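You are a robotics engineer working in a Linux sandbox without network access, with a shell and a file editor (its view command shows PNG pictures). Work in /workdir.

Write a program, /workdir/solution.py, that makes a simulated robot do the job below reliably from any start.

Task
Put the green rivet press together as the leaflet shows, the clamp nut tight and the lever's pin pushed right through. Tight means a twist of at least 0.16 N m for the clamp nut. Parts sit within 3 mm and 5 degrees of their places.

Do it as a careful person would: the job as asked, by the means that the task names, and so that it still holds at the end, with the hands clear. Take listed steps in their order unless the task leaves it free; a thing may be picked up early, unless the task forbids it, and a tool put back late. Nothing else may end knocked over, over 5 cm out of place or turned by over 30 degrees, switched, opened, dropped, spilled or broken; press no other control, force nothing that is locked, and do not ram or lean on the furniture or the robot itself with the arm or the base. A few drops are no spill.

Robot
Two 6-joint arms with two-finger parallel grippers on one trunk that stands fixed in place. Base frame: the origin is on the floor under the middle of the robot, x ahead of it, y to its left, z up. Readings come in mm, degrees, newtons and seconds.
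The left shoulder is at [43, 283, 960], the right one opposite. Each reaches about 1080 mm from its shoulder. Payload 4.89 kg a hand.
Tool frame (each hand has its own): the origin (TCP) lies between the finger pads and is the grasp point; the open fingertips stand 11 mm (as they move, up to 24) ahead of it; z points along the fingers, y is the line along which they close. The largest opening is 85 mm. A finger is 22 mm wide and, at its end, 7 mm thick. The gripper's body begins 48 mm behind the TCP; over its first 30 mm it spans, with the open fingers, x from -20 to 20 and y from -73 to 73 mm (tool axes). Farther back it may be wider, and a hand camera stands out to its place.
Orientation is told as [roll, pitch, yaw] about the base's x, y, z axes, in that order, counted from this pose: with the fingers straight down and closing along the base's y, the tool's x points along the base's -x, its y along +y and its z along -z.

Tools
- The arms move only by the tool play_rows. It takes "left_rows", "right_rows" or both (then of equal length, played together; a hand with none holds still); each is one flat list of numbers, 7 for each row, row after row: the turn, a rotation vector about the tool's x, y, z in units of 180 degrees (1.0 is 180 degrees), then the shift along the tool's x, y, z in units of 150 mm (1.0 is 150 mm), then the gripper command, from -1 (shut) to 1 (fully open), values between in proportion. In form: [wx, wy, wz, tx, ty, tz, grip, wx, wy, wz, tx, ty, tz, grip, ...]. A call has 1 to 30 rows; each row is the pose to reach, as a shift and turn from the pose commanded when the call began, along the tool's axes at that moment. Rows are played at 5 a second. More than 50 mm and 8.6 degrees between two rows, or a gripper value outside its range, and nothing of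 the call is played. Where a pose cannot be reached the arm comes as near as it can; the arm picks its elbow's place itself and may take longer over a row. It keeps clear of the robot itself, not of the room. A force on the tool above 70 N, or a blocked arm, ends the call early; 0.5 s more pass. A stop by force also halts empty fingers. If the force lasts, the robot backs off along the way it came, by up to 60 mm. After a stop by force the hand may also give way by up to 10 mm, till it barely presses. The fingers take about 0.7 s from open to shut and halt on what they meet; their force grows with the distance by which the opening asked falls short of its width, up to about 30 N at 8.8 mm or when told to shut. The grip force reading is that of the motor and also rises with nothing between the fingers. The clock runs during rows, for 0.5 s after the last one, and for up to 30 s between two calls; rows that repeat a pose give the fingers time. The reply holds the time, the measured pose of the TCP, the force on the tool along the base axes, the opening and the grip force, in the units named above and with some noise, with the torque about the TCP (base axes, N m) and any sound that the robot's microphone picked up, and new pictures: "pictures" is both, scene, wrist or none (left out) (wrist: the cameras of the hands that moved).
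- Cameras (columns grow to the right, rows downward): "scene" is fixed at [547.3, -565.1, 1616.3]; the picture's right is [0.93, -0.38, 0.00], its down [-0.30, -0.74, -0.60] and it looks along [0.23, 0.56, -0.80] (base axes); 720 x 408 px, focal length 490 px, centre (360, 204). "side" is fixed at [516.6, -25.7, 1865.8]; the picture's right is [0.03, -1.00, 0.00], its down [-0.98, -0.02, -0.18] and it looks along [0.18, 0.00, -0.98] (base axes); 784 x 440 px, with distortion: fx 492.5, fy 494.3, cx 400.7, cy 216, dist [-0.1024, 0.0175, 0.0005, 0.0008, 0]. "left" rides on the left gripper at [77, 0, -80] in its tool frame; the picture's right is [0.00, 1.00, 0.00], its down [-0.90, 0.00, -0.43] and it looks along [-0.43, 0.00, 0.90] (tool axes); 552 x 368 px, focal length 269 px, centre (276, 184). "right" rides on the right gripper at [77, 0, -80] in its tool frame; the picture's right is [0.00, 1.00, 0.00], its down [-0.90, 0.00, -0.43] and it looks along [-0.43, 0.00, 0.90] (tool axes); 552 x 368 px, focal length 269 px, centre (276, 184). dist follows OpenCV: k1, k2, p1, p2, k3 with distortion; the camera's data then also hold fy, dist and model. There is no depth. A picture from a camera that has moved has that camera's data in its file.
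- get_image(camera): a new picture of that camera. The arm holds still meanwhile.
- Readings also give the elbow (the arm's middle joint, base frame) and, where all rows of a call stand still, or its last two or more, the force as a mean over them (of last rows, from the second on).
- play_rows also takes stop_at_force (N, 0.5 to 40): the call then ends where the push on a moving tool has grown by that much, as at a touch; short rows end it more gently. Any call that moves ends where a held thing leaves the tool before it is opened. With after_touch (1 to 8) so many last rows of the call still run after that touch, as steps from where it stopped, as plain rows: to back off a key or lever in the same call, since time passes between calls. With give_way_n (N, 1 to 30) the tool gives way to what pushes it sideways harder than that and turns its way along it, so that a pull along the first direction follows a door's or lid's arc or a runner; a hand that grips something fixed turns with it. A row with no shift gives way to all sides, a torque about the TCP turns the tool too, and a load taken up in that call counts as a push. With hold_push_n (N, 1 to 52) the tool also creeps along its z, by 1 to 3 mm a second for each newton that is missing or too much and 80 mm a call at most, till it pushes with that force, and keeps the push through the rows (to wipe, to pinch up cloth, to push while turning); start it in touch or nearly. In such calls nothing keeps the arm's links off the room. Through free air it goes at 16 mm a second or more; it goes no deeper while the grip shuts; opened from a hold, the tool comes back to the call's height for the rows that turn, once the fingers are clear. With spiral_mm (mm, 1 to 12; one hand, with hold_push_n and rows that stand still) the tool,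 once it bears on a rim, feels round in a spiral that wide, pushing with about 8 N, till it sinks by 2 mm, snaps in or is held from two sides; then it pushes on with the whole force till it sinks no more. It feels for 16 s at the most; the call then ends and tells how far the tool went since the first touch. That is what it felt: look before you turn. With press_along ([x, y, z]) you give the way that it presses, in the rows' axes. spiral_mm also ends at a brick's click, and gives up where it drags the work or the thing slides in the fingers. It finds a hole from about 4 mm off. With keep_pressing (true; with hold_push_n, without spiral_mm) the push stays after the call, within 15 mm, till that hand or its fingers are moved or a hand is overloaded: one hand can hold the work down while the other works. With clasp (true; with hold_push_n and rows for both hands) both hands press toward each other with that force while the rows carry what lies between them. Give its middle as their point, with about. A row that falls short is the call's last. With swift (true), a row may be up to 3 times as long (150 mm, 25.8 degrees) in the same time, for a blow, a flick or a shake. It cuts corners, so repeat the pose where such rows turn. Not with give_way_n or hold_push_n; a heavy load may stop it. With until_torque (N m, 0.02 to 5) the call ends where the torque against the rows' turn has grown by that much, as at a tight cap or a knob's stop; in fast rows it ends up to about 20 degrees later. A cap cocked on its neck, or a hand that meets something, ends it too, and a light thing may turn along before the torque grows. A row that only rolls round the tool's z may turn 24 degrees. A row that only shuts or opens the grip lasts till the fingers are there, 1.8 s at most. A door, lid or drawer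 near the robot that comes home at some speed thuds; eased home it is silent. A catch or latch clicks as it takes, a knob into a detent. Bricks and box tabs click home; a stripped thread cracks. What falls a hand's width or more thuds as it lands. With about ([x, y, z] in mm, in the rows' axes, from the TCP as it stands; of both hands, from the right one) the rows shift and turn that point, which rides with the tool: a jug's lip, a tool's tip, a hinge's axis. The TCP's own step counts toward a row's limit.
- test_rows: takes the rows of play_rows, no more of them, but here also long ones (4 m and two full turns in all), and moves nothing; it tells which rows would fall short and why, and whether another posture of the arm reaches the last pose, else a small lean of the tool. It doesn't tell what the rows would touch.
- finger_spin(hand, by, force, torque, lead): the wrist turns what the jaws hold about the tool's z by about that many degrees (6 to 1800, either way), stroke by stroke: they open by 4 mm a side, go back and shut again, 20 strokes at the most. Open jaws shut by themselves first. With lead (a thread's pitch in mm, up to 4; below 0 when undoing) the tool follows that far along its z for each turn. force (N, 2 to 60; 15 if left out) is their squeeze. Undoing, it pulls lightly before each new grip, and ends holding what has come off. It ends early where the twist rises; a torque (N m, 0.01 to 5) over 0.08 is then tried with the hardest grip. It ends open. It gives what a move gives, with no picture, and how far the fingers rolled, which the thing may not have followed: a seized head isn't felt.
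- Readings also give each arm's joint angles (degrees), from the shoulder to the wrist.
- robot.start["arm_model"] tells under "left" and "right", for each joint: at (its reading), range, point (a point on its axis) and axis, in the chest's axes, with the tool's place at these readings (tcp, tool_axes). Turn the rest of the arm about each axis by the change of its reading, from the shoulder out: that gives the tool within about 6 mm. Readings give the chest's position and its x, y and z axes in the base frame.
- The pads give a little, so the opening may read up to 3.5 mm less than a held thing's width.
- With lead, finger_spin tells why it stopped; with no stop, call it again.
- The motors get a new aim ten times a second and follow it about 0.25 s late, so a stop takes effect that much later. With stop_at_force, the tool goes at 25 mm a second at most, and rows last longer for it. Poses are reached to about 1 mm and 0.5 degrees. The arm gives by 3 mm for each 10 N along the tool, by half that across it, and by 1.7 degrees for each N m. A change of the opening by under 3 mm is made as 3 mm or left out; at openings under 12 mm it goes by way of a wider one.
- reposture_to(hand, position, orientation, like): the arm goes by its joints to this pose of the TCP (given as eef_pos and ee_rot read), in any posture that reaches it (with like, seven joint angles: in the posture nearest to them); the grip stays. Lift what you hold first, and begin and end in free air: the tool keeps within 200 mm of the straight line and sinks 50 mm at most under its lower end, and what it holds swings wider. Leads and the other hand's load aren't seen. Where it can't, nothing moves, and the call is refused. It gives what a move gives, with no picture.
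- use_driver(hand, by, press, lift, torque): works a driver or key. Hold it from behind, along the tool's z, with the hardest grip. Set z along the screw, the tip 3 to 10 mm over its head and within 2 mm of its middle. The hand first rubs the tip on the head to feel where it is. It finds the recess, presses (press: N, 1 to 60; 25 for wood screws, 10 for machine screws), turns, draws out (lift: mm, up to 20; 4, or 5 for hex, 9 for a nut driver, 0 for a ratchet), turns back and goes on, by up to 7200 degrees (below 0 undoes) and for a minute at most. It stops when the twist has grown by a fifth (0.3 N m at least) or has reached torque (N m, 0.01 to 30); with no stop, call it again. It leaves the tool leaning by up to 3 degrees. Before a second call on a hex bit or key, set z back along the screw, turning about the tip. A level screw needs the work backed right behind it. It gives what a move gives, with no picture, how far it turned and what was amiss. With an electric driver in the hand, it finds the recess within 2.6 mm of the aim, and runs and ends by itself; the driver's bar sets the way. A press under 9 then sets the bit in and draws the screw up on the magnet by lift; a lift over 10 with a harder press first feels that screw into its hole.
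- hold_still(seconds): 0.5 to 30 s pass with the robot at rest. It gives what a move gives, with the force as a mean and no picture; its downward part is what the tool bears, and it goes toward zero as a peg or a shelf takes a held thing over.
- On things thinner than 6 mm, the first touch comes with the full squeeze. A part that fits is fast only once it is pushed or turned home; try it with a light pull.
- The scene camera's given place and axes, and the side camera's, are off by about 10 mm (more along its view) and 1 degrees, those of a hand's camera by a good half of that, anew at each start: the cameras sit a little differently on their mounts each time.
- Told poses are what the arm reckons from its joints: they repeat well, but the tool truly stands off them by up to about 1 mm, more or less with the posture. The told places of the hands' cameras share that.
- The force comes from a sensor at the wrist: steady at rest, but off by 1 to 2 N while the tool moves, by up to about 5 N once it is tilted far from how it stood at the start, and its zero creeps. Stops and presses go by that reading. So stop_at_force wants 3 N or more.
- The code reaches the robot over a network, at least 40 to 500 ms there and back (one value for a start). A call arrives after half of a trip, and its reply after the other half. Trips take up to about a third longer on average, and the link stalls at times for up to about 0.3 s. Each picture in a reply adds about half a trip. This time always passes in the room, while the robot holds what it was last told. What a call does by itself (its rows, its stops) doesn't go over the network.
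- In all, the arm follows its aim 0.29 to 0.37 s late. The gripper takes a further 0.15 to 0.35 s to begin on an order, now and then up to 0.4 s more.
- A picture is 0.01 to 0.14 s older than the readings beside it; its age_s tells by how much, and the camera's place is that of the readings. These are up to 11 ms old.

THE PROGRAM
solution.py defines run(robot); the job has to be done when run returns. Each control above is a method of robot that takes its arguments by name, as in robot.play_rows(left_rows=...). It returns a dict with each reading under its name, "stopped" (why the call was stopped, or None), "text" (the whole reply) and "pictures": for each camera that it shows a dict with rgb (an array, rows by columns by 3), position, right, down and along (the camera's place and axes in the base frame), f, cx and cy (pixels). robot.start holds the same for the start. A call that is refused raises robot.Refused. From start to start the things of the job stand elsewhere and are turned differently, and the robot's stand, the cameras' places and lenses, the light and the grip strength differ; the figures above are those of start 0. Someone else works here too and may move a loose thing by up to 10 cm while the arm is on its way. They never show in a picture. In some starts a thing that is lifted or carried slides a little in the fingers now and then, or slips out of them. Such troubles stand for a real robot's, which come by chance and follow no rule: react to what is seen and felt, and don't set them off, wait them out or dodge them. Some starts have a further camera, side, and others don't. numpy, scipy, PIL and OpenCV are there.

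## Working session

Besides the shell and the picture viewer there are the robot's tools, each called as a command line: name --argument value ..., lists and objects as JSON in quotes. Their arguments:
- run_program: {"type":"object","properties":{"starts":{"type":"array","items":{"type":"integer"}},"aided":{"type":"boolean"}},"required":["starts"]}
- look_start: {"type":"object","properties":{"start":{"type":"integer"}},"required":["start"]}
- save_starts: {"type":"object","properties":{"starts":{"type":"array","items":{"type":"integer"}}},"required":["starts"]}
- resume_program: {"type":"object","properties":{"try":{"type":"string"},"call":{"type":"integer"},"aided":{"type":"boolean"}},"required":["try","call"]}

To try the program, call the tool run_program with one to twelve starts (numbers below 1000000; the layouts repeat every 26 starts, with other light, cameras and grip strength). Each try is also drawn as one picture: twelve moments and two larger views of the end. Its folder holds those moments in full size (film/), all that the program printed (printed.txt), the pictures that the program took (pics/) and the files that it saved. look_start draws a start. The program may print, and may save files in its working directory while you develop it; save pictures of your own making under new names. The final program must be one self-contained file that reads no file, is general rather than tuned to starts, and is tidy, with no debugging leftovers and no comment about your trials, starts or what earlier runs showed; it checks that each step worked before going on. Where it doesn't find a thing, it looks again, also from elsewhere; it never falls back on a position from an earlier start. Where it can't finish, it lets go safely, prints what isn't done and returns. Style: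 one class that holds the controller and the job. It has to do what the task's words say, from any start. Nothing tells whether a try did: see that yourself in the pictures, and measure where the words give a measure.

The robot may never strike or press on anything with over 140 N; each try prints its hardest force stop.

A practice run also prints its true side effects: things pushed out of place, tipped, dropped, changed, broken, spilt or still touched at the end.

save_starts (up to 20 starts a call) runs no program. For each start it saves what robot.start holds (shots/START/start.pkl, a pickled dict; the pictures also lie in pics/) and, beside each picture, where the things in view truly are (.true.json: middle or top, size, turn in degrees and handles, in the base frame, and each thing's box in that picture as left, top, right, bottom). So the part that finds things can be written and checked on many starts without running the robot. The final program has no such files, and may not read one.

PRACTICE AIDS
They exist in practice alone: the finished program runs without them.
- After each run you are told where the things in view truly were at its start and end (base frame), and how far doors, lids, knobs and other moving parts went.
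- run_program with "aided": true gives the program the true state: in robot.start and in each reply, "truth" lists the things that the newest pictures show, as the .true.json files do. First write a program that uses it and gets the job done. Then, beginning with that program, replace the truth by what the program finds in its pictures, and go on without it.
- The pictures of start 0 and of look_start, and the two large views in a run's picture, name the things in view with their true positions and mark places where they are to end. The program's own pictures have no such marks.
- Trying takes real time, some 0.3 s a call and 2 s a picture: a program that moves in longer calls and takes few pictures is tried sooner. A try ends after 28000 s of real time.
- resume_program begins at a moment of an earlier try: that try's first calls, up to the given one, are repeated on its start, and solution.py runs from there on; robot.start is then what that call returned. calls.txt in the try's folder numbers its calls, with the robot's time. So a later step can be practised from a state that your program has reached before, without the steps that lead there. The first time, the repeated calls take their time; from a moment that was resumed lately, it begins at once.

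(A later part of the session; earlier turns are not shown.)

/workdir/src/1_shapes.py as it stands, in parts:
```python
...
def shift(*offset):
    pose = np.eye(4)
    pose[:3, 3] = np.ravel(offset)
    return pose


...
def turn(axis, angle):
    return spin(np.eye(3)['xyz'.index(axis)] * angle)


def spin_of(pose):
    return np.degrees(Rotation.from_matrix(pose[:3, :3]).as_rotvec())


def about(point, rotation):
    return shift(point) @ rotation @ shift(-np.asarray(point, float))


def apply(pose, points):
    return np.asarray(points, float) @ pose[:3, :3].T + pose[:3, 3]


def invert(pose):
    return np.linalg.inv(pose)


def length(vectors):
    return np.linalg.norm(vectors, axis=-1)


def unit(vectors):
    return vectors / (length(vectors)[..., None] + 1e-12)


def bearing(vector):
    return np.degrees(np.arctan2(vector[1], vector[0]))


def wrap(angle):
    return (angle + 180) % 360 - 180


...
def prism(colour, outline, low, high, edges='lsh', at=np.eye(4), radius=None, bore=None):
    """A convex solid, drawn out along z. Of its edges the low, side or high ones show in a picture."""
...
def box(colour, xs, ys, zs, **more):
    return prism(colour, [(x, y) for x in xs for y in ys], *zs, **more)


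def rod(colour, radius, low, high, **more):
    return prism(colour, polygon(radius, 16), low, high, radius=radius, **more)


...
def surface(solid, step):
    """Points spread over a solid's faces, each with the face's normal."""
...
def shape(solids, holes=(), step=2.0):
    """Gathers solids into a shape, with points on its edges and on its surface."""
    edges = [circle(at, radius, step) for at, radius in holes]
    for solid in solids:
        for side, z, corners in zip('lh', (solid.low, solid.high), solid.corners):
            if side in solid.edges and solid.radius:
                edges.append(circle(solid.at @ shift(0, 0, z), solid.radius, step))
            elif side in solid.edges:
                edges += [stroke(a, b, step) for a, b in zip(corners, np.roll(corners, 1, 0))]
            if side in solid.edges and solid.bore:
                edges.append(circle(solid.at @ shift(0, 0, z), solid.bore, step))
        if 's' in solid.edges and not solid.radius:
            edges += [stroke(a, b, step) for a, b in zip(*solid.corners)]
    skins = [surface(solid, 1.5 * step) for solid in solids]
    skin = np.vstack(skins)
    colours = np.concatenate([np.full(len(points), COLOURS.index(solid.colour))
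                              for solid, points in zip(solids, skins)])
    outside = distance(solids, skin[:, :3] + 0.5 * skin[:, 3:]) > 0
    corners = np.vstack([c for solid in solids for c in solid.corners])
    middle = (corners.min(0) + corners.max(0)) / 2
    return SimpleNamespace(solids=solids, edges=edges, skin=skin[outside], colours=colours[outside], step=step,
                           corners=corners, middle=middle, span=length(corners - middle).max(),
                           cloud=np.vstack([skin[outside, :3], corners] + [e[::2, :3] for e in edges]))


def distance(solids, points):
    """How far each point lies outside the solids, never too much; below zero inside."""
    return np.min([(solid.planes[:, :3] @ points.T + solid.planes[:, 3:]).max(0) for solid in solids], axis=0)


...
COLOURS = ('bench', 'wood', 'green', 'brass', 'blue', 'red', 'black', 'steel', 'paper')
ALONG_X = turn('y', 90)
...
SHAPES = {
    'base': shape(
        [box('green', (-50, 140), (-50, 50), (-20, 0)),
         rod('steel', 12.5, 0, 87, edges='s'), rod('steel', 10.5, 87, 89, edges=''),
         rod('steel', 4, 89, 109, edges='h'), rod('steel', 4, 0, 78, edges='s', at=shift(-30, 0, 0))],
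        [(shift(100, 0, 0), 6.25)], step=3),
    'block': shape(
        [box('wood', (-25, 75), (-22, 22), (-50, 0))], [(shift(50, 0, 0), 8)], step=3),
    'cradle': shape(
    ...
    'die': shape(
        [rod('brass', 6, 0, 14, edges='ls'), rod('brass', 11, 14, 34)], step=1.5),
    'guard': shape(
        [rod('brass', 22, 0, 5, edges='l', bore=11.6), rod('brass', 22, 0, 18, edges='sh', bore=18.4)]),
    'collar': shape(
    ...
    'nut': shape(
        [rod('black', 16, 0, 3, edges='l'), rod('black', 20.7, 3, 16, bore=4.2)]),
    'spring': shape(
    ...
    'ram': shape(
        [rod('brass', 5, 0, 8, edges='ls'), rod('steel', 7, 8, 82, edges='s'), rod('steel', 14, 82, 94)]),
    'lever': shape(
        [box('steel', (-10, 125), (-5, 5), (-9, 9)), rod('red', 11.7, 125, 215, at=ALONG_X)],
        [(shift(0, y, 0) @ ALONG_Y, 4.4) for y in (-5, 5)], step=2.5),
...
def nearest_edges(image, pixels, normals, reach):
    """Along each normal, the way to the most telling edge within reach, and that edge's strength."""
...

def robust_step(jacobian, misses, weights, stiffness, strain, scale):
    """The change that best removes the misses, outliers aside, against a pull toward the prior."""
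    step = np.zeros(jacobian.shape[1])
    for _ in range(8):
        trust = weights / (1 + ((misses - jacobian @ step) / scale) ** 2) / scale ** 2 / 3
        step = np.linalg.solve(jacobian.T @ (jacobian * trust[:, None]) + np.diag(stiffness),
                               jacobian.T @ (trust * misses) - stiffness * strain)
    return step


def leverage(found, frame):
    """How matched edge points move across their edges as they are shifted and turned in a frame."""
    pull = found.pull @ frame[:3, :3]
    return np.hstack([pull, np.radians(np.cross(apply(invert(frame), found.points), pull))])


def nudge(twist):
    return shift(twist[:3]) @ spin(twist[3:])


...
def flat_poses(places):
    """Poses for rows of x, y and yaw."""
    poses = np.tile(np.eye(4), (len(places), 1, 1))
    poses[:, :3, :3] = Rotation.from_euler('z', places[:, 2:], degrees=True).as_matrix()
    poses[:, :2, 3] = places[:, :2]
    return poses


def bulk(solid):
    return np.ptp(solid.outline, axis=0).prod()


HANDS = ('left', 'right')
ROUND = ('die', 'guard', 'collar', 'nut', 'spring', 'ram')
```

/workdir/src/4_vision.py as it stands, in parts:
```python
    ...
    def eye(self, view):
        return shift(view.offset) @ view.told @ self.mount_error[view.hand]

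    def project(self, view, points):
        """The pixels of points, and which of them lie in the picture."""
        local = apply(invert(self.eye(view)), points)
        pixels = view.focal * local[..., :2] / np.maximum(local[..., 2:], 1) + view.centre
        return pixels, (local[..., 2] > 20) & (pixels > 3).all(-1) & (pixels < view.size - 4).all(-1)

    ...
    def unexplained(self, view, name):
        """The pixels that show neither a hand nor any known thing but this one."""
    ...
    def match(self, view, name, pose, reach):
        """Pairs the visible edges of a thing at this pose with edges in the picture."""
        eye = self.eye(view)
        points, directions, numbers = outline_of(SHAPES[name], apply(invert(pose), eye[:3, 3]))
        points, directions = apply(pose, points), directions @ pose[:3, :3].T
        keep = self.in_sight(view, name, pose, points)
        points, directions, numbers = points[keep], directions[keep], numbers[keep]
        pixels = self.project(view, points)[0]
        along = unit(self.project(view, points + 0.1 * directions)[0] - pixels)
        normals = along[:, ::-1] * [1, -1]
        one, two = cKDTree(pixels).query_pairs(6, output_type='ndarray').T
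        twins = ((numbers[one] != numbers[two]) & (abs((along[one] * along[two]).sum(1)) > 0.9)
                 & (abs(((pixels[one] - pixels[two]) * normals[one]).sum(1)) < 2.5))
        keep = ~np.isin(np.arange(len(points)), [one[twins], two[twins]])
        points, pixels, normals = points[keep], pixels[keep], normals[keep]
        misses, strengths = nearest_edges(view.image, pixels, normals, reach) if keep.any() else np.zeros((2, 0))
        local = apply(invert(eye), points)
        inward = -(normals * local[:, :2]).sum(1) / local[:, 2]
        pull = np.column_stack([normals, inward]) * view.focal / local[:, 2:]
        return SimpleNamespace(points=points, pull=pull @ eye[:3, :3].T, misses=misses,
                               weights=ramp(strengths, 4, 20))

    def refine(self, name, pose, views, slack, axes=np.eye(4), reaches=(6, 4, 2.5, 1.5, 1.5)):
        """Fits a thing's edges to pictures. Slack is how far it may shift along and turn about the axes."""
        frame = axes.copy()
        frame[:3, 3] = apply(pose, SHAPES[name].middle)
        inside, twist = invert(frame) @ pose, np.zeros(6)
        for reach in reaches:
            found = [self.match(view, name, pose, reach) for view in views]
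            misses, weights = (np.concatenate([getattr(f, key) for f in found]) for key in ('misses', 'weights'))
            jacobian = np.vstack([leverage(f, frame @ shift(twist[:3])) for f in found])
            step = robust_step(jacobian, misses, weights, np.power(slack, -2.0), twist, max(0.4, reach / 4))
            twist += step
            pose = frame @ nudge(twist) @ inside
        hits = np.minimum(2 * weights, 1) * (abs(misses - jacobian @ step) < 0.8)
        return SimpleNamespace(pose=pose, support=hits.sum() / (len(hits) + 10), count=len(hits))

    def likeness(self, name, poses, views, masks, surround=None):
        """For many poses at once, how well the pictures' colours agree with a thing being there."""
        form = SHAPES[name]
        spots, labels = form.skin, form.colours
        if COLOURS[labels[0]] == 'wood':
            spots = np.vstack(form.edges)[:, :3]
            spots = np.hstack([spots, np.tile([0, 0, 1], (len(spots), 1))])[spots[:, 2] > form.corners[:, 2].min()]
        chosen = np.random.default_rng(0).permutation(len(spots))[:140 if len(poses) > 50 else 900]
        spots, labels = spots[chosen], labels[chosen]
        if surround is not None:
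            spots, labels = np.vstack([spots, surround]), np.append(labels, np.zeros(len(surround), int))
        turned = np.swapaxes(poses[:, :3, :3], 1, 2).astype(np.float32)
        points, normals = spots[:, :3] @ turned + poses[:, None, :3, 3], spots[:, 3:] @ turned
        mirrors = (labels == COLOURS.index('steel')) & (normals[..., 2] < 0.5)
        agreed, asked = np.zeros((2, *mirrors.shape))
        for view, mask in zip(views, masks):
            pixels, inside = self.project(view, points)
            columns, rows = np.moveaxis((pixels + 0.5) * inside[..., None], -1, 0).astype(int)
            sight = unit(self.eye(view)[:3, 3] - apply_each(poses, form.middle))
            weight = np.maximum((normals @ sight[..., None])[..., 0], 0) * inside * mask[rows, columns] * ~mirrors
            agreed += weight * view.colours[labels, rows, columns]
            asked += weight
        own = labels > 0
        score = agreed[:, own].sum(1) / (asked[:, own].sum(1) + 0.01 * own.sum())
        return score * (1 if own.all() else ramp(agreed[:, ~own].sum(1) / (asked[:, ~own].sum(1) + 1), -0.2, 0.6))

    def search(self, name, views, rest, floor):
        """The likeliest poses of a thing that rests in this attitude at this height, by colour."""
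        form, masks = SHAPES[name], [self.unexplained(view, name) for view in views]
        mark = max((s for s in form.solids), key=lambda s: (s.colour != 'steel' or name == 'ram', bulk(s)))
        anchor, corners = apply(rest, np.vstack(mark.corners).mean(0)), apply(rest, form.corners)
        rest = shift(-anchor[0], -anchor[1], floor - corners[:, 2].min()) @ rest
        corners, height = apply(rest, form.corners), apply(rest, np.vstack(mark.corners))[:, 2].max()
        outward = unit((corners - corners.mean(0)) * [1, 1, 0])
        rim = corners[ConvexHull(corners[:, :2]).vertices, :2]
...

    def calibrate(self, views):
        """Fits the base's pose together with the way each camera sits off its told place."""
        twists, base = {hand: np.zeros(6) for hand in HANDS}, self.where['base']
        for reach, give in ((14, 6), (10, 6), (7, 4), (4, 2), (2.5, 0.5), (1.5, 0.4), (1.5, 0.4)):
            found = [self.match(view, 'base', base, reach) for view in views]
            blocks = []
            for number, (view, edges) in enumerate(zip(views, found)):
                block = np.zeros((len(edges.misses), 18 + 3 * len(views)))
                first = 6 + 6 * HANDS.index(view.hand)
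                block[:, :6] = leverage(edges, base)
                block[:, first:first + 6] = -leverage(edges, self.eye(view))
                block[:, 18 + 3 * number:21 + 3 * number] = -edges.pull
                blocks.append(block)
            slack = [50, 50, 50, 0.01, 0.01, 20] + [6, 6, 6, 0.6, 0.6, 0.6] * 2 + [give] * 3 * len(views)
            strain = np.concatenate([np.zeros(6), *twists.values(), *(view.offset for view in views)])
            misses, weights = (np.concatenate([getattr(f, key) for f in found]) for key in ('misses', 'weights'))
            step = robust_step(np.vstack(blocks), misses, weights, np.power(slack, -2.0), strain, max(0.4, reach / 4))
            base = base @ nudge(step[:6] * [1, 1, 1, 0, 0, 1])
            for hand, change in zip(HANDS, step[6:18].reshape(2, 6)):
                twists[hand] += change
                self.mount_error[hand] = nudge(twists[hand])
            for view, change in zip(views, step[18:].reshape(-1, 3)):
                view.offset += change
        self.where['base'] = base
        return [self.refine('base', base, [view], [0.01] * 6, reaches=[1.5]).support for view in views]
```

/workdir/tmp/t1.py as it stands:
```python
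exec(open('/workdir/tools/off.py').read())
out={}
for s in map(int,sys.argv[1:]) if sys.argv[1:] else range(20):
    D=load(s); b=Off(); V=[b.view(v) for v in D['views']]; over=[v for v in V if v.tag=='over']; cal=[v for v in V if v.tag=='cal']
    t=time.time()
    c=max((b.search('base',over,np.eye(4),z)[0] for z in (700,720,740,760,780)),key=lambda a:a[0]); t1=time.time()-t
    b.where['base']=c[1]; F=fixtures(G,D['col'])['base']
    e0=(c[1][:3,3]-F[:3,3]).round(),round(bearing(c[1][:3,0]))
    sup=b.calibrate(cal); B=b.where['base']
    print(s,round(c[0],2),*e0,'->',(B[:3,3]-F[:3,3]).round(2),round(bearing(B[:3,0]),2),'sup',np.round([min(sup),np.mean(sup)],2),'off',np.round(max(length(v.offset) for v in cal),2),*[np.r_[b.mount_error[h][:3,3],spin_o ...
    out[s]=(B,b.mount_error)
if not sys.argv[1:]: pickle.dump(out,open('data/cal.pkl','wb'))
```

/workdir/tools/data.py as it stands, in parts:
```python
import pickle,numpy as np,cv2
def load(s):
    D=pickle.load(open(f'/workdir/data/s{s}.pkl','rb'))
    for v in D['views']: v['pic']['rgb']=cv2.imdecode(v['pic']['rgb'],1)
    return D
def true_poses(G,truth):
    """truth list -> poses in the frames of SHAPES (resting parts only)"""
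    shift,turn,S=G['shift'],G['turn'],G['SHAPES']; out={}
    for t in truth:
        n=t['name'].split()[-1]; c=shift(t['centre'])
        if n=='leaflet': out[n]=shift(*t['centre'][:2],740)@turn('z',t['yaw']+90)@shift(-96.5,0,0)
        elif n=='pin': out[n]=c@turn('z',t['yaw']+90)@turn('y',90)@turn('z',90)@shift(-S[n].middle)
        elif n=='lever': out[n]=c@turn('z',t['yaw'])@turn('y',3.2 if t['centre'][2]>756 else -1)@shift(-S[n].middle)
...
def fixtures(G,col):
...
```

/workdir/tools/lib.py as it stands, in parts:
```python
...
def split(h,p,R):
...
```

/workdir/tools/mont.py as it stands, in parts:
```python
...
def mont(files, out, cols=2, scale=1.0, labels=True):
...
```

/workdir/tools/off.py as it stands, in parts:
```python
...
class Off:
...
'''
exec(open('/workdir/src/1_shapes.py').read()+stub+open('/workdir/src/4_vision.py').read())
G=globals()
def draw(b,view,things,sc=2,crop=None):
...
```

```bash
cd /workdir && python3 - <<'E'
s=open('src/4_vision.py').read()
a=s.index("    def search(self"); b=s.index("    def calibrate(self")
s=s[:a]+'''    def coverage(self, views, masks, colour, points):
        """How much of a colour the pictures show around each point."""
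        agreed, asked = np.zeros((2, len(points)))
        for view, mask in zip(views, masks):
            pixels, inside = self.project(view, points)
            columns, rows = ((pixels + 0.5) * inside[:, None]).astype(int).T
            amount = cv2.blur(view.colours[COLOURS.index(colour)].astype(np.float32) * mask, (9, 9))
            agreed += inside * mask[rows, columns] * amount[rows, columns]
            asked += inside * mask[rows, columns]
        return agreed / (asked + 0.3)

    def outline_bench(self, views, height):
        grid = np.moveaxis(np.mgrid[350:1500:10, -1000:1000:10, height:height + 1], 0, -1)
        share = self.coverage(views, [self.unexplained(view, None) for view in views], 'bench', grid.reshape(-1, 3))
        area = cv2.morphologyEx((share > 0.6).astype(np.uint8).reshape(grid.shape[:2]), cv2.MORPH_OPEN, np.ones((5, 5)))
        _, pieces, sizes, _ = cv2.connectedComponentsWithStats(area)
        top = grid[pieces == 1 + sizes[1:, cv2.CC_STAT_AREA].argmax()][:, 0, :2]
        self.bench = prism('bench', cv2.boxPoints(cv2.minAreaRect(top.astype(np.float32))), 0, height)

    def search(self, name, views, rest, floor):
        """The likeliest poses of a thing that rests in this attitude at this height, by colour."""
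        form, masks = SHAPES[name], [self.unexplained(view, name) for view in views]
        landmark = apply(rest, np.vstack(form.solids[0].corners))
        drop = floor - apply(rest, form.corners)[:, 2].min()
        rest = shift(*-landmark.mean(0)[:2], drop) @ rest
        rim = apply(rest, form.corners)[:, :2]
        rim = rim[ConvexHull(rim).vertices]
        rim = np.vstack([rim, (rim + np.roll(rim, 1, 0)) / 2])
        rim = np.column_stack([rim + 12 * unit(rim - rim.mean(0)), np.full(len(rim), floor)])
        surround = np.hstack([apply(invert(rest), rim), np.tile(rest[2, :3], (len(rim), 1))])

        cell, (low, high) = 2 * form.step, np.percentile(self.bench.outline, [0, 100], axis=0)
        spots = np.mgrid[low[0]:high[0]:cell, low[1]:high[1]:cell, 1:2].reshape(3, -1).T
        spots = spots[distance([self.bench], spots) < 0]
        spots[:, 2] = landmark[:, 2].max() + drop
        spots = spots[np.argsort(-self.coverage(views, masks, form.solids[0].colour, spots))[:300]]
        yaws = [0] if name in ROUND and abs(rest[2, 2]) > 0.99 else np.arange(0, 360, 15)
        places = np.array([(x, y, yaw) for x, y, _ in spots for yaw in yaws])

        def scored(places):
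            return self.likeness(name, flat_poses(places) @ rest, views, masks, surround)

        scores, best, chance = scored(places), [], np.random.default_rng(0)
        for _ in range(4):
            place = places[scores.argmax()]
            scores[(length(places[:, :2] - place[:2]) < 25) & (abs(wrap(places[:, 2] - place[2])) < 50)] = -1
            for size in (1, 0.5, 0.25):
                tries = place + size * chance.normal(size=(150, 3)) * [cell, cell, 8 * (len(yaws) > 1)]
                tries[0] = place
                worth = scored(tries)
                place = tries[worth.argmax()]
            best.append(SimpleNamespace(pose=flat_poses(place[None])[0] @ rest, score=worth.max()))
        return best

'''+s[b:]
s=s.replace("""        misses, strengths = nearest_edges(view.image, pixels, normals, reach) if keep.any() else np.zeros((2, 0))
""","""        image, colour = view.image, SHAPES[name].solids[0].colour
        if reach > 3 and colour != 'wood':
            image = np.dstack([image, 100 * view.colours[COLOURS.index(colour)]])
        misses, strengths = nearest_edges(image, pixels, normals, reach) if keep.any() else np.zeros((2, 0))
""")
open('src/4_vision.py','w').write(s)
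s=open('src/1_shapes.py').read()
s=s.replace("[rod('brass', 6, 0, 14, edges='ls'), rod('brass', 11, 14, 34)]","[rod('brass', 11, 14, 34), rod('brass', 6, 0, 14, edges='ls')]")
s=s.replace("[rod('brass', 22, 0, 5, edges='l', bore=11.6), rod('brass', 22, 0, 18, edges='sh', bore=18.4)]","[rod('brass', 22, 0, 18, edges='sh', bore=18.4), rod('brass', 22, 0, 5, edges='l', bore=11.6)]")
s=s.replace("[rod('black', 16, 0, 3, edges='l'), rod('black', 20.7, 3, 16, bore=4.2)]","[rod('black', 20.7, 3, 16, bore=4.2), rod('black', 16, 0, 3, edges='l')]")
s=s.replace("[rod('brass', 5, 0, 8, edges='ls'), rod('steel', 7, 8, 82, edges='s'), rod('steel', 14, 82, 94)]","[rod('steel', 14, 82, 94), rod('steel', 7, 8, 82, edges='s'), rod('brass', 5, 0, 8, edges='ls')]")
s=s.replace("[box('steel', (-10, 125), (-5, 5), (-9, 9)), rod('red', 11.7, 125, 215, at=ALONG_X)]","[rod('red', 11.7, 125, 215, at=ALONG_X), box('steel', (-10, 125), (-5, 5), (-9, 9))]")
s=s.replace('''def bulk(solid):
    return np.ptp(solid.outline, axis=0).prod()


''','')
s=s.replace('"""Gathers solids into a shape, with points on its edges and on its surface."""','"""Gathers solids, the most eye-catching first, into a shape with points on its edges and surface."""')
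open('src/1_shapes.py','w').write(s)
s=open('tmp/t1.py').read()
s=s.replace("    c=max((b.search('base',over,np.eye(4),z)[0] for z in (700,720,740,760,780)),key=lambda a:a[0]);","    b.outline_bench(over,740); c=max((b.search('base',over,np.eye(4),z)[0] for z in (700,720,740,760,780)),key=lambda a:a.score); c=(c.score,c.pose);")
s=s.replace("f'{t1:.0f}s {time.time()-t-t1:.1f}s'","(b.bench.outline.min(0)-D['col'][:2]).round(),(b.bench.outline.max(0)-D['col'][:2]).round()")
s=s.replace("*[np.r_[b.mount_error[h][:3,3],spin_of(b.mount_error[h])].round(1) for h in HANDS],","").replace("(B,b.mount_error)","(B,b.mount_error,b.bench)")
open('tmp/t1.py','w').write(s)
E
python3 tmp/t1.py
```

```text
0 0.86 [-1.  4.  0.] -97 -> [-0.13  0.56  0.23] -90.11 sup [0.84 0.91] off 0.74 [-230. -690.] [490. 580.]
1 0.84 [0. 1. 0.] -98 -> [-0.19  0.09  0.04] -90.26 sup [0.79 0.87] off 0.58 [-231. -692.] [487. 585.]
2 0.84 [ 1. -7. 20.] -96 -> [ 0.29 -0.78  0.73] -90.21 sup [0.43 0.77] off 1.11 [-220. -680.] [490. 600.]
3 0.86 [4. 3. 0.] -97 -> [-0.17  0.18  0.74] -90.18 sup [0.77 0.86] off 0.52 [-220. -700.] [510. 590.]
4 0.88 [ 2.  0. 20.] -96 -> [ 0.1  -0.16  0.24] -90.22 sup [0.83 0.89] off 0.65 [-220. -690.] [500. 600.]
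5 0.89 [ 8. -0.  0.] -94 -> [0.11 0.73 0.35] -89.93 sup [0.81 0.87] off 0.87 [-220. -690.] [520. 600.]
6 0.8 [ -9. -84. -20.] 79 -> [  0.16 -90.21  -0.35] 90.02 sup [0.43 0.54] off 0.98 [-221. -704.] [514. 596.]
7 0.86 [10.  8.  0.] -97 -> [-0.38  0.32 -0.88] -90.02 sup [0.79 0.88] off 0.86 [-222. -691.] [495. 606.]
8 0.84 [1. 3. 0.] -92 -> [ 0.3  -0.01 -1.6 ] -90.05 sup [0.8 0.9] off 0.91 [-220. -690.] [500. 600.]
9 0.84 [  -6. -100.  -20.] 80 -> [ -0.91 -90.54  -0.98] 89.86 sup [0.42 0.54] off 0.55 [-210. -680.] [480. 590.]
10 0.86 [11. 10.  0.] -98 -> [-0.12  0.51 -0.29] -89.93 sup [0.84 0.91] off 0.47 [-228. -708.] [504. 604.]
11 0.78 [  0.   9. -20.] -99 -> [-0.17  0.08 -0.41] -90.1 sup [0.8  0.87] off 0.5 [-233. -694.] [505. 607.]
12 0.86 [-3.  4.  0.] -89 -> [ 0.31  0.37 -1.24] -90.06 sup [0.73 0.83] off 0.55 [-234. -702.] [507. 610.]
13 0.84 [16. -4.  0.] -101 -> [-0.06  0.21  0.02] -90.2 sup [0.84 0.92] off 0.53 [-220. -700.] [490. 580.]
14 0.91 [4. 5. 0.] -95 -> [ 0.27 -0.11  0.23] -90.16 sup [0.8  0.87] off 0.48 [-220. -680.] [500. 600.]
15 0.88 [ 6. -3.  0.] -98 -> [-0.6   0.44 -1.21] -90.01 sup [0.83 0.87] off 0.8 [-220. -700.] [490. 590.]
16 0.84 [9. 3. 0.] -98 -> [-0.41  0.19  0.39] -89.89 sup [0.72 0.87] off 0.62 [-210. -690.] [500. 590.]
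17 0.9 [15. -2.  0.] -98 -> [-0.04 -0.19 -0.67] -90.26 sup [0.69 0.88] off 0.59 [-210. -710.] [500. 600.]
18 0.89 [12. -7. 20.] -96 -> [-0.14  0.15  0.03] -90.09 sup [0.72 0.85] off 0.43 [-213. -699.] [510. 605.]
19 0.77 [6. 5. 0.] -96 -> [ 0.   -0.06  1.17] -90.05 sup [0.72 0.82] off 1.13 [-346. -703.] [510. 602.]
```

```bash
cd /workdir && python3 - <<'E'
s=open('src/4_vision.py').read()
a=s.index("    def calibrate(self")
s=s[:a]+'''    def best_fit(self, name, views, guesses, slack):
        """Fits each guessed pose to the pictures and returns the fit that they bear out best."""
        masks, fits = [self.unexplained(view, name) for view in views], []
        for guess in guesses:
            fit = self.refine(name, guess, views, slack, turn('z', bearing(guess[:3, 0])))
            fit.colour = self.likeness(name, fit.pose[None], views, masks)[0]
            fit.worth = fit.colour * fit.support
            fits.append(fit)
        return max(fits, key=lambda fit: fit.worth)

    def calibrate(self, views, base):
        """Fits the base's pose together with the way each camera sits off its told place."""
        twists = np.zeros((2, 6))
        offsets = np.zeros((len(views), 3))
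        for reach, give in ((14, 6), (10, 6), (7, 4), (4, 2), (2.5, 0.5), (1.5, 0.4), (1.5, 0.4)):
            self.mount_error = {hand: nudge(twist) for hand, twist in zip(HANDS, twists)}
            blocks, found = [], []
            for number, view in enumerate(views):
                view.offset = offsets[number]
                edges = self.match(view, 'base', base, reach)
                block = np.zeros((len(edges.misses), 18 + offsets.size))
                first = 6 + 6 * HANDS.index(view.hand)
                block[:, :6] = leverage(edges, base)
                block[:, first:first + 6] = -leverage(edges, self.eye(view))
                block[:, 18 + 3 * number:21 + 3 * number] = -edges.pull
                blocks.append(block)
                found.append(edges)
            slack = [50, 50, 50, 0.01, 0.01, 20] + [6, 6, 8, 0.6, 0.6, 0.6] * 2 + [give] * offsets.size
            strain = np.concatenate([np.zeros(6), twists.ravel(), offsets.ravel()])
            step, support = robust_step(np.vstack(blocks), found, slack, strain, reach)
            base = base @ nudge(step[:6] * [1, 1, 1, 0, 0, 1])
            twists += step[6:18].reshape(2, 6)
            offsets += step[18:].reshape(-1, 3)
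        return SimpleNamespace(base=base, mount_error=self.mount_error, support=support)
'''
a=s.index("            misses, weights = (np.concatenate"); b=s.index("    def likeness(")
s=s[:a]+'''            jacobian = np.vstack([leverage(edges, frame @ shift(twist[:3])) for edges in found])
            step, support = robust_step(jacobian, found, slack, twist, reach)
            twist += step
            pose = frame @ nudge(twist) @ inside
        return SimpleNamespace(pose=pose, support=support)

'''+s[b:]
open('src/4_vision.py','w').write(s)
s=open('src/1_shapes.py').read()
a=s.index("def robust_step("); b=s.index("def leverage(")
s=s[:a]+'''def robust_step(jacobian, found, slack, strain, reach):
    """The change that best lays the edges on those found, outliers aside, and the share that then fits."""
    misses = np.concatenate([edges.misses for edges in found])
    weights = np.concatenate([edges.weights for edges in found])
    stiffness, scale, step = np.power(slack, -2.0), max(0.4, reach / 4), np.zeros(len(slack))
    for _ in range(8):
        trust = weights / (scale ** 2 + (misses - jacobian @ step) ** 2) / 3
        step = np.linalg.solve(jacobian.T @ (jacobian * trust[:, None]) + np.diag(stiffness),
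                               jacobian.T @ (trust * misses) - stiffness * strain)
    hits = np.minimum(2 * weights, 1) * (abs(misses - jacobian @ step) < 0.8)
    return step, hits.sum() / (len(hits) + 10)


'''+s[b:]
open('src/1_shapes.py','w').write(s)
E
cat > tmp/t1.py <<'E'
exec(open('/workdir/tools/off.py').read())
out={}
for s in range(20):
    D=load(s); b=Off(); V=[b.view(v) for v in D['views']]; over=[v for v in V if v.tag=='over']; cal=[v for v in V if v.tag=='cal']
    b.outline_bench(over,740); C=sorted((b.search('base',over,np.eye(4),z)[0] for z in (700,720,740,760,780)),key=lambda a:-a.score)
    F=fixtures(G,D['col'])['base']
    R=[b.calibrate(cal,c.pose@about(SHAPES['base'].middle,turn('z',a))) for c in C for a in (0,180)]
    r=max(R,key=lambda r:r.support); r=b.calibrate(cal,r.base); B=r.base
    print(s,[round(float(q.support),2) for q in R],round(r.support,2),(B[:3,3]-F[:3,3]).round(2),round(bearing(B[:3,0]),2))
    out[s]=(B,r.mount_error,b.bench)
pickle.dump(out,open('data/cal.pkl','wb'))
E
python3 tmp/t1.py
cat > tmp/t2.py <<'E'
exec(open('/workdir/tools/off.py').read())
CAL=pickle.load(open('data/cal.pkl','rb'))
FLAT=(15,15,.7,.3,.3,15)
for s in map(int,sys.argv[1:]) if sys.argv[1:] else range(20):
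    D=load(s); b=Off(); b.where['base'],b.mount_error,b.bench=CAL[s]; z=b.where['base'][2,3]-20
    over=[b.view(v) for v in D['views'][:4]]
    P={**fixtures(G,D['col']),**true_poses(G,[t for v in over for t in v.truth])}; t0=time.time(); line=f'{s:2d}'
    for n in 'leaflet head lever collar guard spring nut block die ram pin cradle'.split():
        rest={'pin':turn('x',90),'lever':turn('y',-1)}.get(n,np.eye(4))
        C=b.search(n,over,rest,z+36*(n=='die'))
        f=b.best_fit(n,over,[c.pose for c in C],(15,15,6,25,3,15) if n=='lever' else FLAT)
        b.where[n]=f.pose; m=SHAPES[n].middle; e=length((apply(f.pose,m)-apply(P[n],m)))
        ax=2 if n=='pin' else 0; a=0 if n in ROUND else wrap(bearing(f.pose[:3,ax])-bearing(P[n][:3,ax]))
        if n in('cradle','block'): a=(a+90)%180-90
        line+=f" {n[:3]} {f.colour*100:.0f}/{f.support*100:.0f}"+(f" **{e:.0f},{a:.0f}" if e>3.5 or abs(a)>3 else '')
    print(line,f'{time.time()-t0:.0f}s',flush=True)
E
python3 tmp/t2.py
```

```text
0 [0.94, 0.57, 0.64, 0.5, 0.56, 0.89, 0.1, 0.14, 0.2, 0.25] 0.86 [-0.59  0.52  0.95] -90.1
1 [0.9, 0.52, 0.4, 0.16, 0.16, 0.52, 0.35, 0.32, 0.49, 0.2] 0.9 [-0.21  0.09  0.16] -90.25
2 [0.74, 0.53, 0.31, 0.43, 0.12, 0.3, 0.29, 0.14, 0.17, 0.19] 0.92 [ 0.27 -0.39 -0.04] -90.33
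3 [0.88, 0.55, 0.55, 0.88, 0.88, 0.55, 0.24, 0.54, 0.46, 0.74] 0.88 [-0.16  0.18  0.72] -90.18
4 [0.92, 0.54, 0.54, 0.92, 0.27, 0.18, 0.14, 0.54, 0.1, 0.18] 0.91 [ 0.1  -0.16  0.22] -90.21
5 [0.89, 0.54, 0.38, 0.4, 0.44, 0.4, 0.54, 0.9, 0.14, 0.17] 0.9 [0.12 0.73 0.25] -89.93
6 [0.56, 0.87, 0.34, 0.42, 0.22, 0.28, 0.35, 0.34, 0.26, 0.35] 0.94 [ 0.33 -0.12 -0.24] -90.17
7 [0.91, 0.55, 0.91, 0.55, 0.43, 0.43, 0.13, 0.09, 0.11, 0.16] 0.91 [-0.39  0.32 -0.86] -90.01
8 [0.93, 0.59, 0.93, 0.59, 0.35, 0.92, 0.5, 0.59, 0.08, 0.19] 0.93 [ 0.29 -0.02 -1.58] -90.05
9 [0.56, 0.91, 0.56, 0.9, 0.52, 0.34, 0.55, 0.9, 0.22, 0.22] 0.91 [-0.47 -0.48 -0.81] -90.34
10 [0.93, 0.57, 0.93, 0.56, 0.94, 0.57, 0.28, 0.56, 0.36, 0.26] 0.93 [-0.11  0.51 -0.33] -89.93
11 [0.9, 0.54, 0.53, 0.9, 0.11, 0.9, 0.17, 0.21, 0.13, 0.81] 0.9 [-0.16  0.08 -0.49] -90.11
12 [0.85, 0.52, 0.85, 0.52, 0.52, 0.83, 0.07, 0.09, 0.13, 0.52] 0.85 [ 0.31  0.37 -1.29] -90.05
13 [0.95, 0.57, 0.71, 0.32, 0.57, 0.95, 0.14, 0.21, 0.19, 0.14] 0.95 [-0.06  0.21  0.06] -90.19
14 [0.9, 0.54, 0.9, 0.55, 0.55, 0.9, 0.57, 0.36, 0.54, 0.75] 0.9 [ 0.27 -0.11  0.26] -90.16
15 [0.9, 0.54, 0.54, 0.9, 0.62, 0.27, 0.31, 0.38, 0.22, 0.27] 0.9 [-0.61  0.45 -1.18] -89.99
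16 [0.9, 0.53, 0.9, 0.53, 0.13, 0.53, 0.36, 0.33, 0.13, 0.18] 0.9 [-0.4   0.18  0.38] -89.91
17 [0.9, 0.56, 0.69, 0.42, 0.9, 0.56, 0.26, 0.28, 0.21, 0.28] 0.9 [-0.03 -0.19 -0.72] -90.27
18 [0.87, 0.53, 0.34, 0.29, 0.48, 0.87, 0.35, 0.19, 0.09, 0.11] 0.87 [-0.14  0.16  0.06] -90.08
19 [0.84, 0.51, 0.76, 0.47, 0.84, 0.49, 0.07, 0.16, 0.12, 0.15] 0.84 [-0.01 -0.06  1.19] -90.04
 0 lea 75/38 **249,0 hea 93/76 lev 87/57 **6,-2 col 80/89 gua 48/54 **5,0 spr 67/42 nut 74/89 blo 61/38 **390,-0 die 41/59 ram 65/34 **384,0 pin 46/91 cra 67/41 **168,0 9sTraceback (most recent call last):
  File "/workdir/tmp/t2.py", line 12, in <module>
    b.where[n]=f.pose; m=SHAPES[n].middle; e=length((apply(f.pose,m)-apply(P[n],m)))
                                                                           ~^^^
KeyError: 'leaflet'
```

```bash
cd /workdir && python3 - <<'E'
s=open('src/4_vision.py').read()
s=s.replace('''    def calibrate(self, views, base):
        """Fits the base's pose together with the way each camera sits off its told place."""
        twists = np.zeros((2, 6))
        offsets = np.zeros((len(views), 3))
''','''    def calibrate(self, views, base, twists):
        """Fits the base's pose together with the twists by which the cameras sit off their told places."""
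        twists, offsets = np.array(twists, float), np.zeros((len(views), 3))
''').replace("mount_error=self.mount_error, support","twists=twists, support")
open('src/4_vision.py','w').write(s)
s=open('tmp/t1.py').read()
s=s.replace("turn('z',a)))","turn('z',a)),np.zeros((2,6)))").replace("b.calibrate(cal,r.base)","b.calibrate(cal,r.base,r.twists)").replace("r.mount_error","b.mount_error").replace("[round(float(q.support),2) for q in R],","")
open('tmp/t1.py','w').write(s)
E
python3 tmp/t1.py | tr '\n' ';' ; cat > tmp/t3.py <<'E'
exec(open('/workdir/tools/off.py').read())
CAL=pickle.load(open('data/cal.pkl','rb')); s=int(sys.argv[1])
D=load(s); b=Off(); b.where['base'],b.mount_error,b.bench=CAL[s]
over=[b.view(v) for v in D['views'][:4]]
P={**fixtures(G,D['col']),**true_poses(G,[t for v in D['views'][::-1] for t in v['truth']])}; b.where.update(P)
ims=[draw(b,v,P,1.7) for v in over[1:3]]
for v in over[1:3]:
    c=v.colours.astype(np.float32); k=COLOURS.index
    im=np.dstack([c[k('steel')]+c[k('blue')],c[k('steel')]+c[k('green')]+c[k('brass')]*.8+.25*c[0],c[k('steel')]+c[k('red')]+c[k('brass')]+.3*c[0]])+c[k('black')][...,None]*[.6,0,.6]+c[k('wood')][...,None]*[.3,.3,0]
    ims.append(cv2.resize((np.clip(im,0,1)*255).astype(np.uint8)[::-1,::-1],None,fx=1.7,fy=1.7))
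mont(ims,'tmp/m.png',2)
E
python3 tmp/t3.py 0
```

```text
0 0.94 [-0.12  0.56  0.19] -90.11;1 0.9 [-0.21  0.09  0.17] -90.26;2 0.92 [ 0.27 -0.39 -0.03] -90.33;3 0.88 [-0.16  0.18  0.72] -90.19;4 0.91 [ 0.09 -0.16  0.23] -90.21;5 0.9 [0.11 0.73 0.26] -89.92;6 0.94 [ 0.33 -0.12 -0.23] -90.17;7 0.91 [-0.39  0.32 -0.85] -90.02;8 0.93 [ 0.3  -0.02 -1.58] -90.05;9 0.91 [-0.47 -0.48 -0.81] -90.34;10 0.93 [-0.11  0.51 -0.33] -89.92;11 0.9 [-0.17  0.08 -0.49] -90.1;12 0.85 [ 0.31  0.37 -1.28] -90.06;13 0.95 [-0.06  0.21  0.06] -90.19;14 0.9 [ 0.26 -0.11  0.27] -90.15;15 0.9 [-0.61  0.44 -1.19] -90.0;16 0.9 [-0.41  0.17  0.39] -89.9;17 0.9 [-0.04 -0.19 -0.72] -90.26;18 0.87 [-0.14  0.15  0.04] -90.09;19 0.84 [-0.01 -0.06  1.19] -90.04;
```

View /workdir/tmp/m.png

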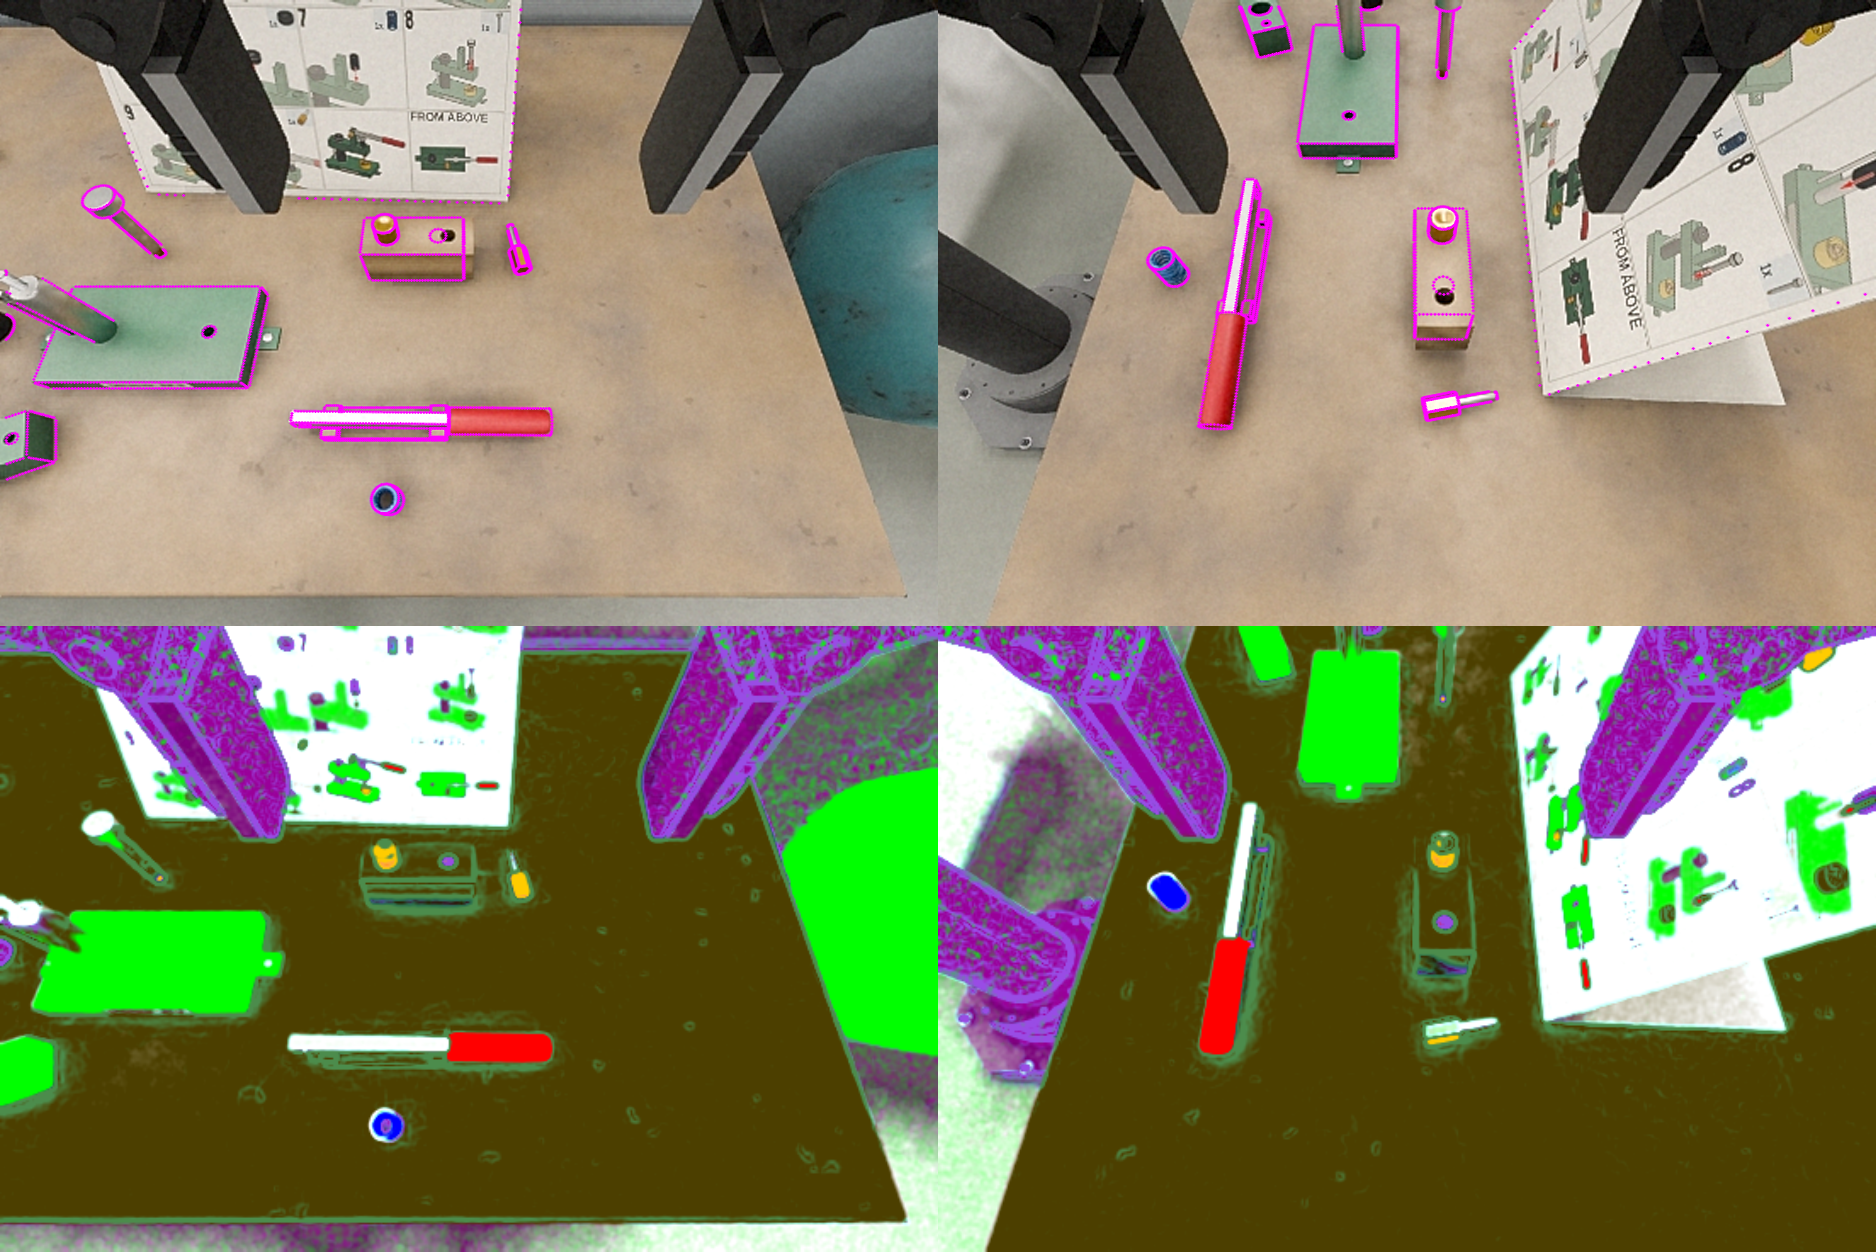

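```bash
cd /workdir && python3 - <<'E'
s=open('src/1_shapes.py').read()
s=s.replace("[box('wood', (-25, 75), (-22, 22), (-50, 0))], [(shift(50, 0, 0), 8)]","[box('wood', (-25, 85), (-22, 22), (-50, 0))], [(shift(60, 0, 0), 8)]")
open('src/1_shapes.py','w').write(s)
s=open('src/4_vision.py').read()
s=s.replace("def search(self, name, views, rest, floor):","def search(self, name, views, rest, floor, yaws=range(0, 360, 15)):")
s=s.replace('''        landmark = apply(rest, np.vstack(form.solids[0].corners))
''','''        landmark = apply(rest, np.vstack(form.solids[0].corners).mean(0))
''').replace("shift(*-landmark.mean(0)[:2], drop)","shift(*-landmark[:2], drop)").replace("landmark[:, 2].max() + drop","landmark[2] + drop")
s=s.replace('''        spots = spots[np.argsort(-self.coverage(views, masks, form.solids[0].colour, spots))[:300]]
        yaws = [0] if name in ROUND and abs(rest[2, 2]) > 0.99 else np.arange(0, 360, 15)
''','''        yaws = [0] if name in ROUND and abs(rest[2, 2]) > 0.99 else yaws
        spots = spots[np.argsort(-self.coverage(views, masks, form.solids[0].colour, spots))[:6000 // len(yaws)]]
''')
s=s.replace('''        mirrors = (labels == COLOURS.index('steel')) & (normals[..., 2] < 0.5)
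''','''        mirrors = labels == np.where(normals[..., 2] < 0.5, COLOURS.index('steel'), -1)
        mirrors |= labels == np.where(normals[..., 2] > 0.9, COLOURS.index('brass'), -1)
''')
open('src/4_vision.py','w').write(s)
E
cat > tmp/t2.py <<'E'
exec(open('/workdir/tools/off.py').read())
CAL=pickle.load(open('data/cal.pkl','rb'))
FLAT=(15,15,.7,.3,.3,15)
for s in map(int,sys.argv[1:]) if sys.argv[1:] else range(20):
    D=load(s); b=Off(); b.where['base'],b.mount_error,b.bench=CAL[s]; z=b.where['base'][2,3]-20
    V=[b.view(v) for v in D['views'] if v['tag'] in('over','cal')]; over=V[:4]
    P={**fixtures(G,D['col']),**true_poses(G,[t for v in D['views'][::-1] for t in v['truth']])}; t0=time.time(); line=f'{s:2d}'
    for n in 'leaflet head lever collar guard spring nut die block ram pin cradle'.split():
        rest={'pin':turn('x',90),'lever':turn('y',-1)}.get(n,np.eye(4)); W=V if n=='leaflet' else over
        if n=='block': C=[shift(b.where['die'][:3,3]+[0,0,14])@turn('z',a) for a in range(0,360,30)]
        elif n=='cradle': C=[c.pose for c in b.search(n,W,rest,z,[bearing(b.where['base'][:3,0])])]
        else: C=[c.pose for c in b.search(n,W,rest,z+36*(n=='die'))]
        f=b.best_fit(n,W,C,(15,15,6,25,3,15) if n=='lever' else FLAT)
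        b.where[n]=f.pose; m=SHAPES[n].middle; e=length((apply(f.pose,m)-apply(P[n],m)))
        ax=2 if n=='pin' else 0; a=0 if n in ROUND else wrap(bearing(f.pose[:3,ax])-bearing(P[n][:3,ax]))
        if n in('cradle',): a=(a+90)%180-90
        line+=f" {n[:3]} {f.colour*100:.0f}/{f.support*100:.0f}"+(f" **{e:.0f},{a:.0f}" if e>3.5 or abs(a)>3 else '')
    print(line,f'{time.time()-t0:.0f}s',flush=True)
E
export OMP_NUM_THREADS=1 OPENBLAS_NUM_THREADS=1; python3 tmp/t2.py $(seq 0 9) > tmp/o1 & python3 tmp/t2.py $(seq 10 19) > tmp/o2; wait; cat tmp/o1 tmp/o2
```

```text
 0 lea 76/21 **211,89 hea 93/85 lev 87/56 **7,-2 col 80/90 gua 69/92 spr 66/43 nut 74/93 die 47/58 blo 72/79 ram 65/34 **384,0 pin 48/91 cra 56/40 **343,-4 14s
 1 lea 65/15 **110,-172 hea 95/68 lev 97/84 col 76/69 gua 80/67 spr 70/47 **4,0 nut 58/75 die 40/62 blo 78/83 ram 79/85 pin 46/91 cra 52/22 **518,-24 14s
 2 lea 70/30 **77,148 hea 95/89 lev 92/82 col 80/58 **4,0 gua 41/57 **4,0 spr 67/55 **4,0 nut 74/86 die 40/53 blo 66/79 ram 74/84 pin 47/85 cra 91/81 13s
 3 lea 78/74 **9,0 hea 96/94 lev 90/83 col 79/87 gua 64/93 spr 64/61 nut 81/90 die 28/56 blo 72/76 ram 68/24 **176,0 pin 56/70 cra 88/73 14s
 4 lea 70/24 **178,76 hea 94/84 lev 94/91 col 81/58 gua 73/82 spr 61/51 nut 79/84 die 59/37 **10,0 blo 51/42 **11,-1 ram 74/32 **181,0 pin 61/81 cra 88/83 13s
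 5 lea 86/85 hea 97/92 lev 94/85 col 82/92 gua 97/91 spr 80/54 nut 82/94 die 50/85 blo 70/78 ram 88/75 pin 68/80 cra 89/84 12s
 6 lea 46/30 **116,42 hea 95/92 lev 77/72 col 89/95 gua 92/89 spr 72/63 nut 80/85 die 39/43 blo 71/80 ram 60/85 pin 29/85 cra 50/60 **595,-0 13s
 7 lea 67/22 **184,66 hea 90/93 lev 91/83 col 77/90 gua 38/58 **5,0 spr 69/61 nut 51/77 die 41/53 blo 65/81 ram 85/92 pin 37/86 cra 85/84 12s
 8 lea 38/21 **208,-66 hea 92/91 lev 82/85 col 77/90 gua 63/73 spr 61/47 nut 52/93 die 28/67 blo 71/81 ram 43/86 pin 30/85 cra 87/68 12s
 9 lea 92/42 **365,167 hea 96/83 lev 93/91 col 81/93 gua 92/88 spr 82/70 nut 71/89 die 45/69 blo 71/82 ram 84/79 pin 57/73 **35,178 cra 87/87 12s
10 lea 70/33 **187,77 hea 92/90 lev 93/89 col 80/94 gua 87/90 spr 68/48 **5,0 nut 69/78 die 39/64 blo 74/81 ram 55/82 pin 47/81 cra 86/79 14s
11 lea 64/26 **63,20 hea 92/88 lev 87/82 col 80/86 gua 77/90 spr 49/54 nut 46/92 die 35/57 blo 65/69 ram 58/75 pin 44/72 cra 56/71 **597,-1 13s
12 lea 47/19 **195,62 hea 89/82 lev 77/67 col 77/87 gua 57/81 spr 49/49 **4,0 nut 54/71 die 23/66 blo 65/66 ram 33/74 pin 23/58 **5,-6 cra 63/82 **816,0 14s
13 lea 27/39 **31,-140 hea 93/92 lev 71/87 **4,-0 col 81/86 gua 84/85 spr 63/60 nut 77/95 die 42/56 blo 76/86 ram 34/78 pin 39/82 cra 52/62 **454,-1 13s
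14 lea 74/47 **114,180 hea 94/88 lev 97/87 col 73/89 gua 86/83 spr 71/43 nut 72/79 die 42/62 blo 73/81 ram 84/85 pin 33/87 cra 86/25 **491,1 12s
15 lea 52/22 **61,20 hea 95/89 lev 84/54 **8,-2 col 80/73 gua 70/83 spr 72/63 nut 71/74 die 31/63 blo 66/62 ram 52/25 **546,0 pin 30/69 cra 72/38 **509,-1 12s
16 lea 67/21 **72,175 hea 95/84 lev 95/90 col 64/79 gua 84/77 spr 74/42 **4,0 nut 67/77 die 41/61 blo 68/80 ram 81/86 pin 51/88 cra 85/85 **805,0 12s
17 lea 83/49 **10,0 hea 96/91 lev 96/87 col 83/78 gua 97/87 spr 70/70 nut 85/85 die 38/68 blo 68/74 ram 76/20 **604,0 pin 63/78 cra 93/59 **11,-1 12s
18 lea 87/81 hea 95/85 lev 95/88 col 80/84 gua 96/89 spr 85/47 nut 79/81 die 45/78 blo 69/83 ram 59/30 **359,0 pin 59/81 cra 83/80 12s
19 lea 37/0 **183,-166 hea 85/80 lev 79/83 col 76/61 gua 62/93 spr 44/47 **4,0 nut 76/16 **558,0 die 24/61 blo 66/61 ram 44/74 pin 18/77 cra 44/40 **616,0 12s
```

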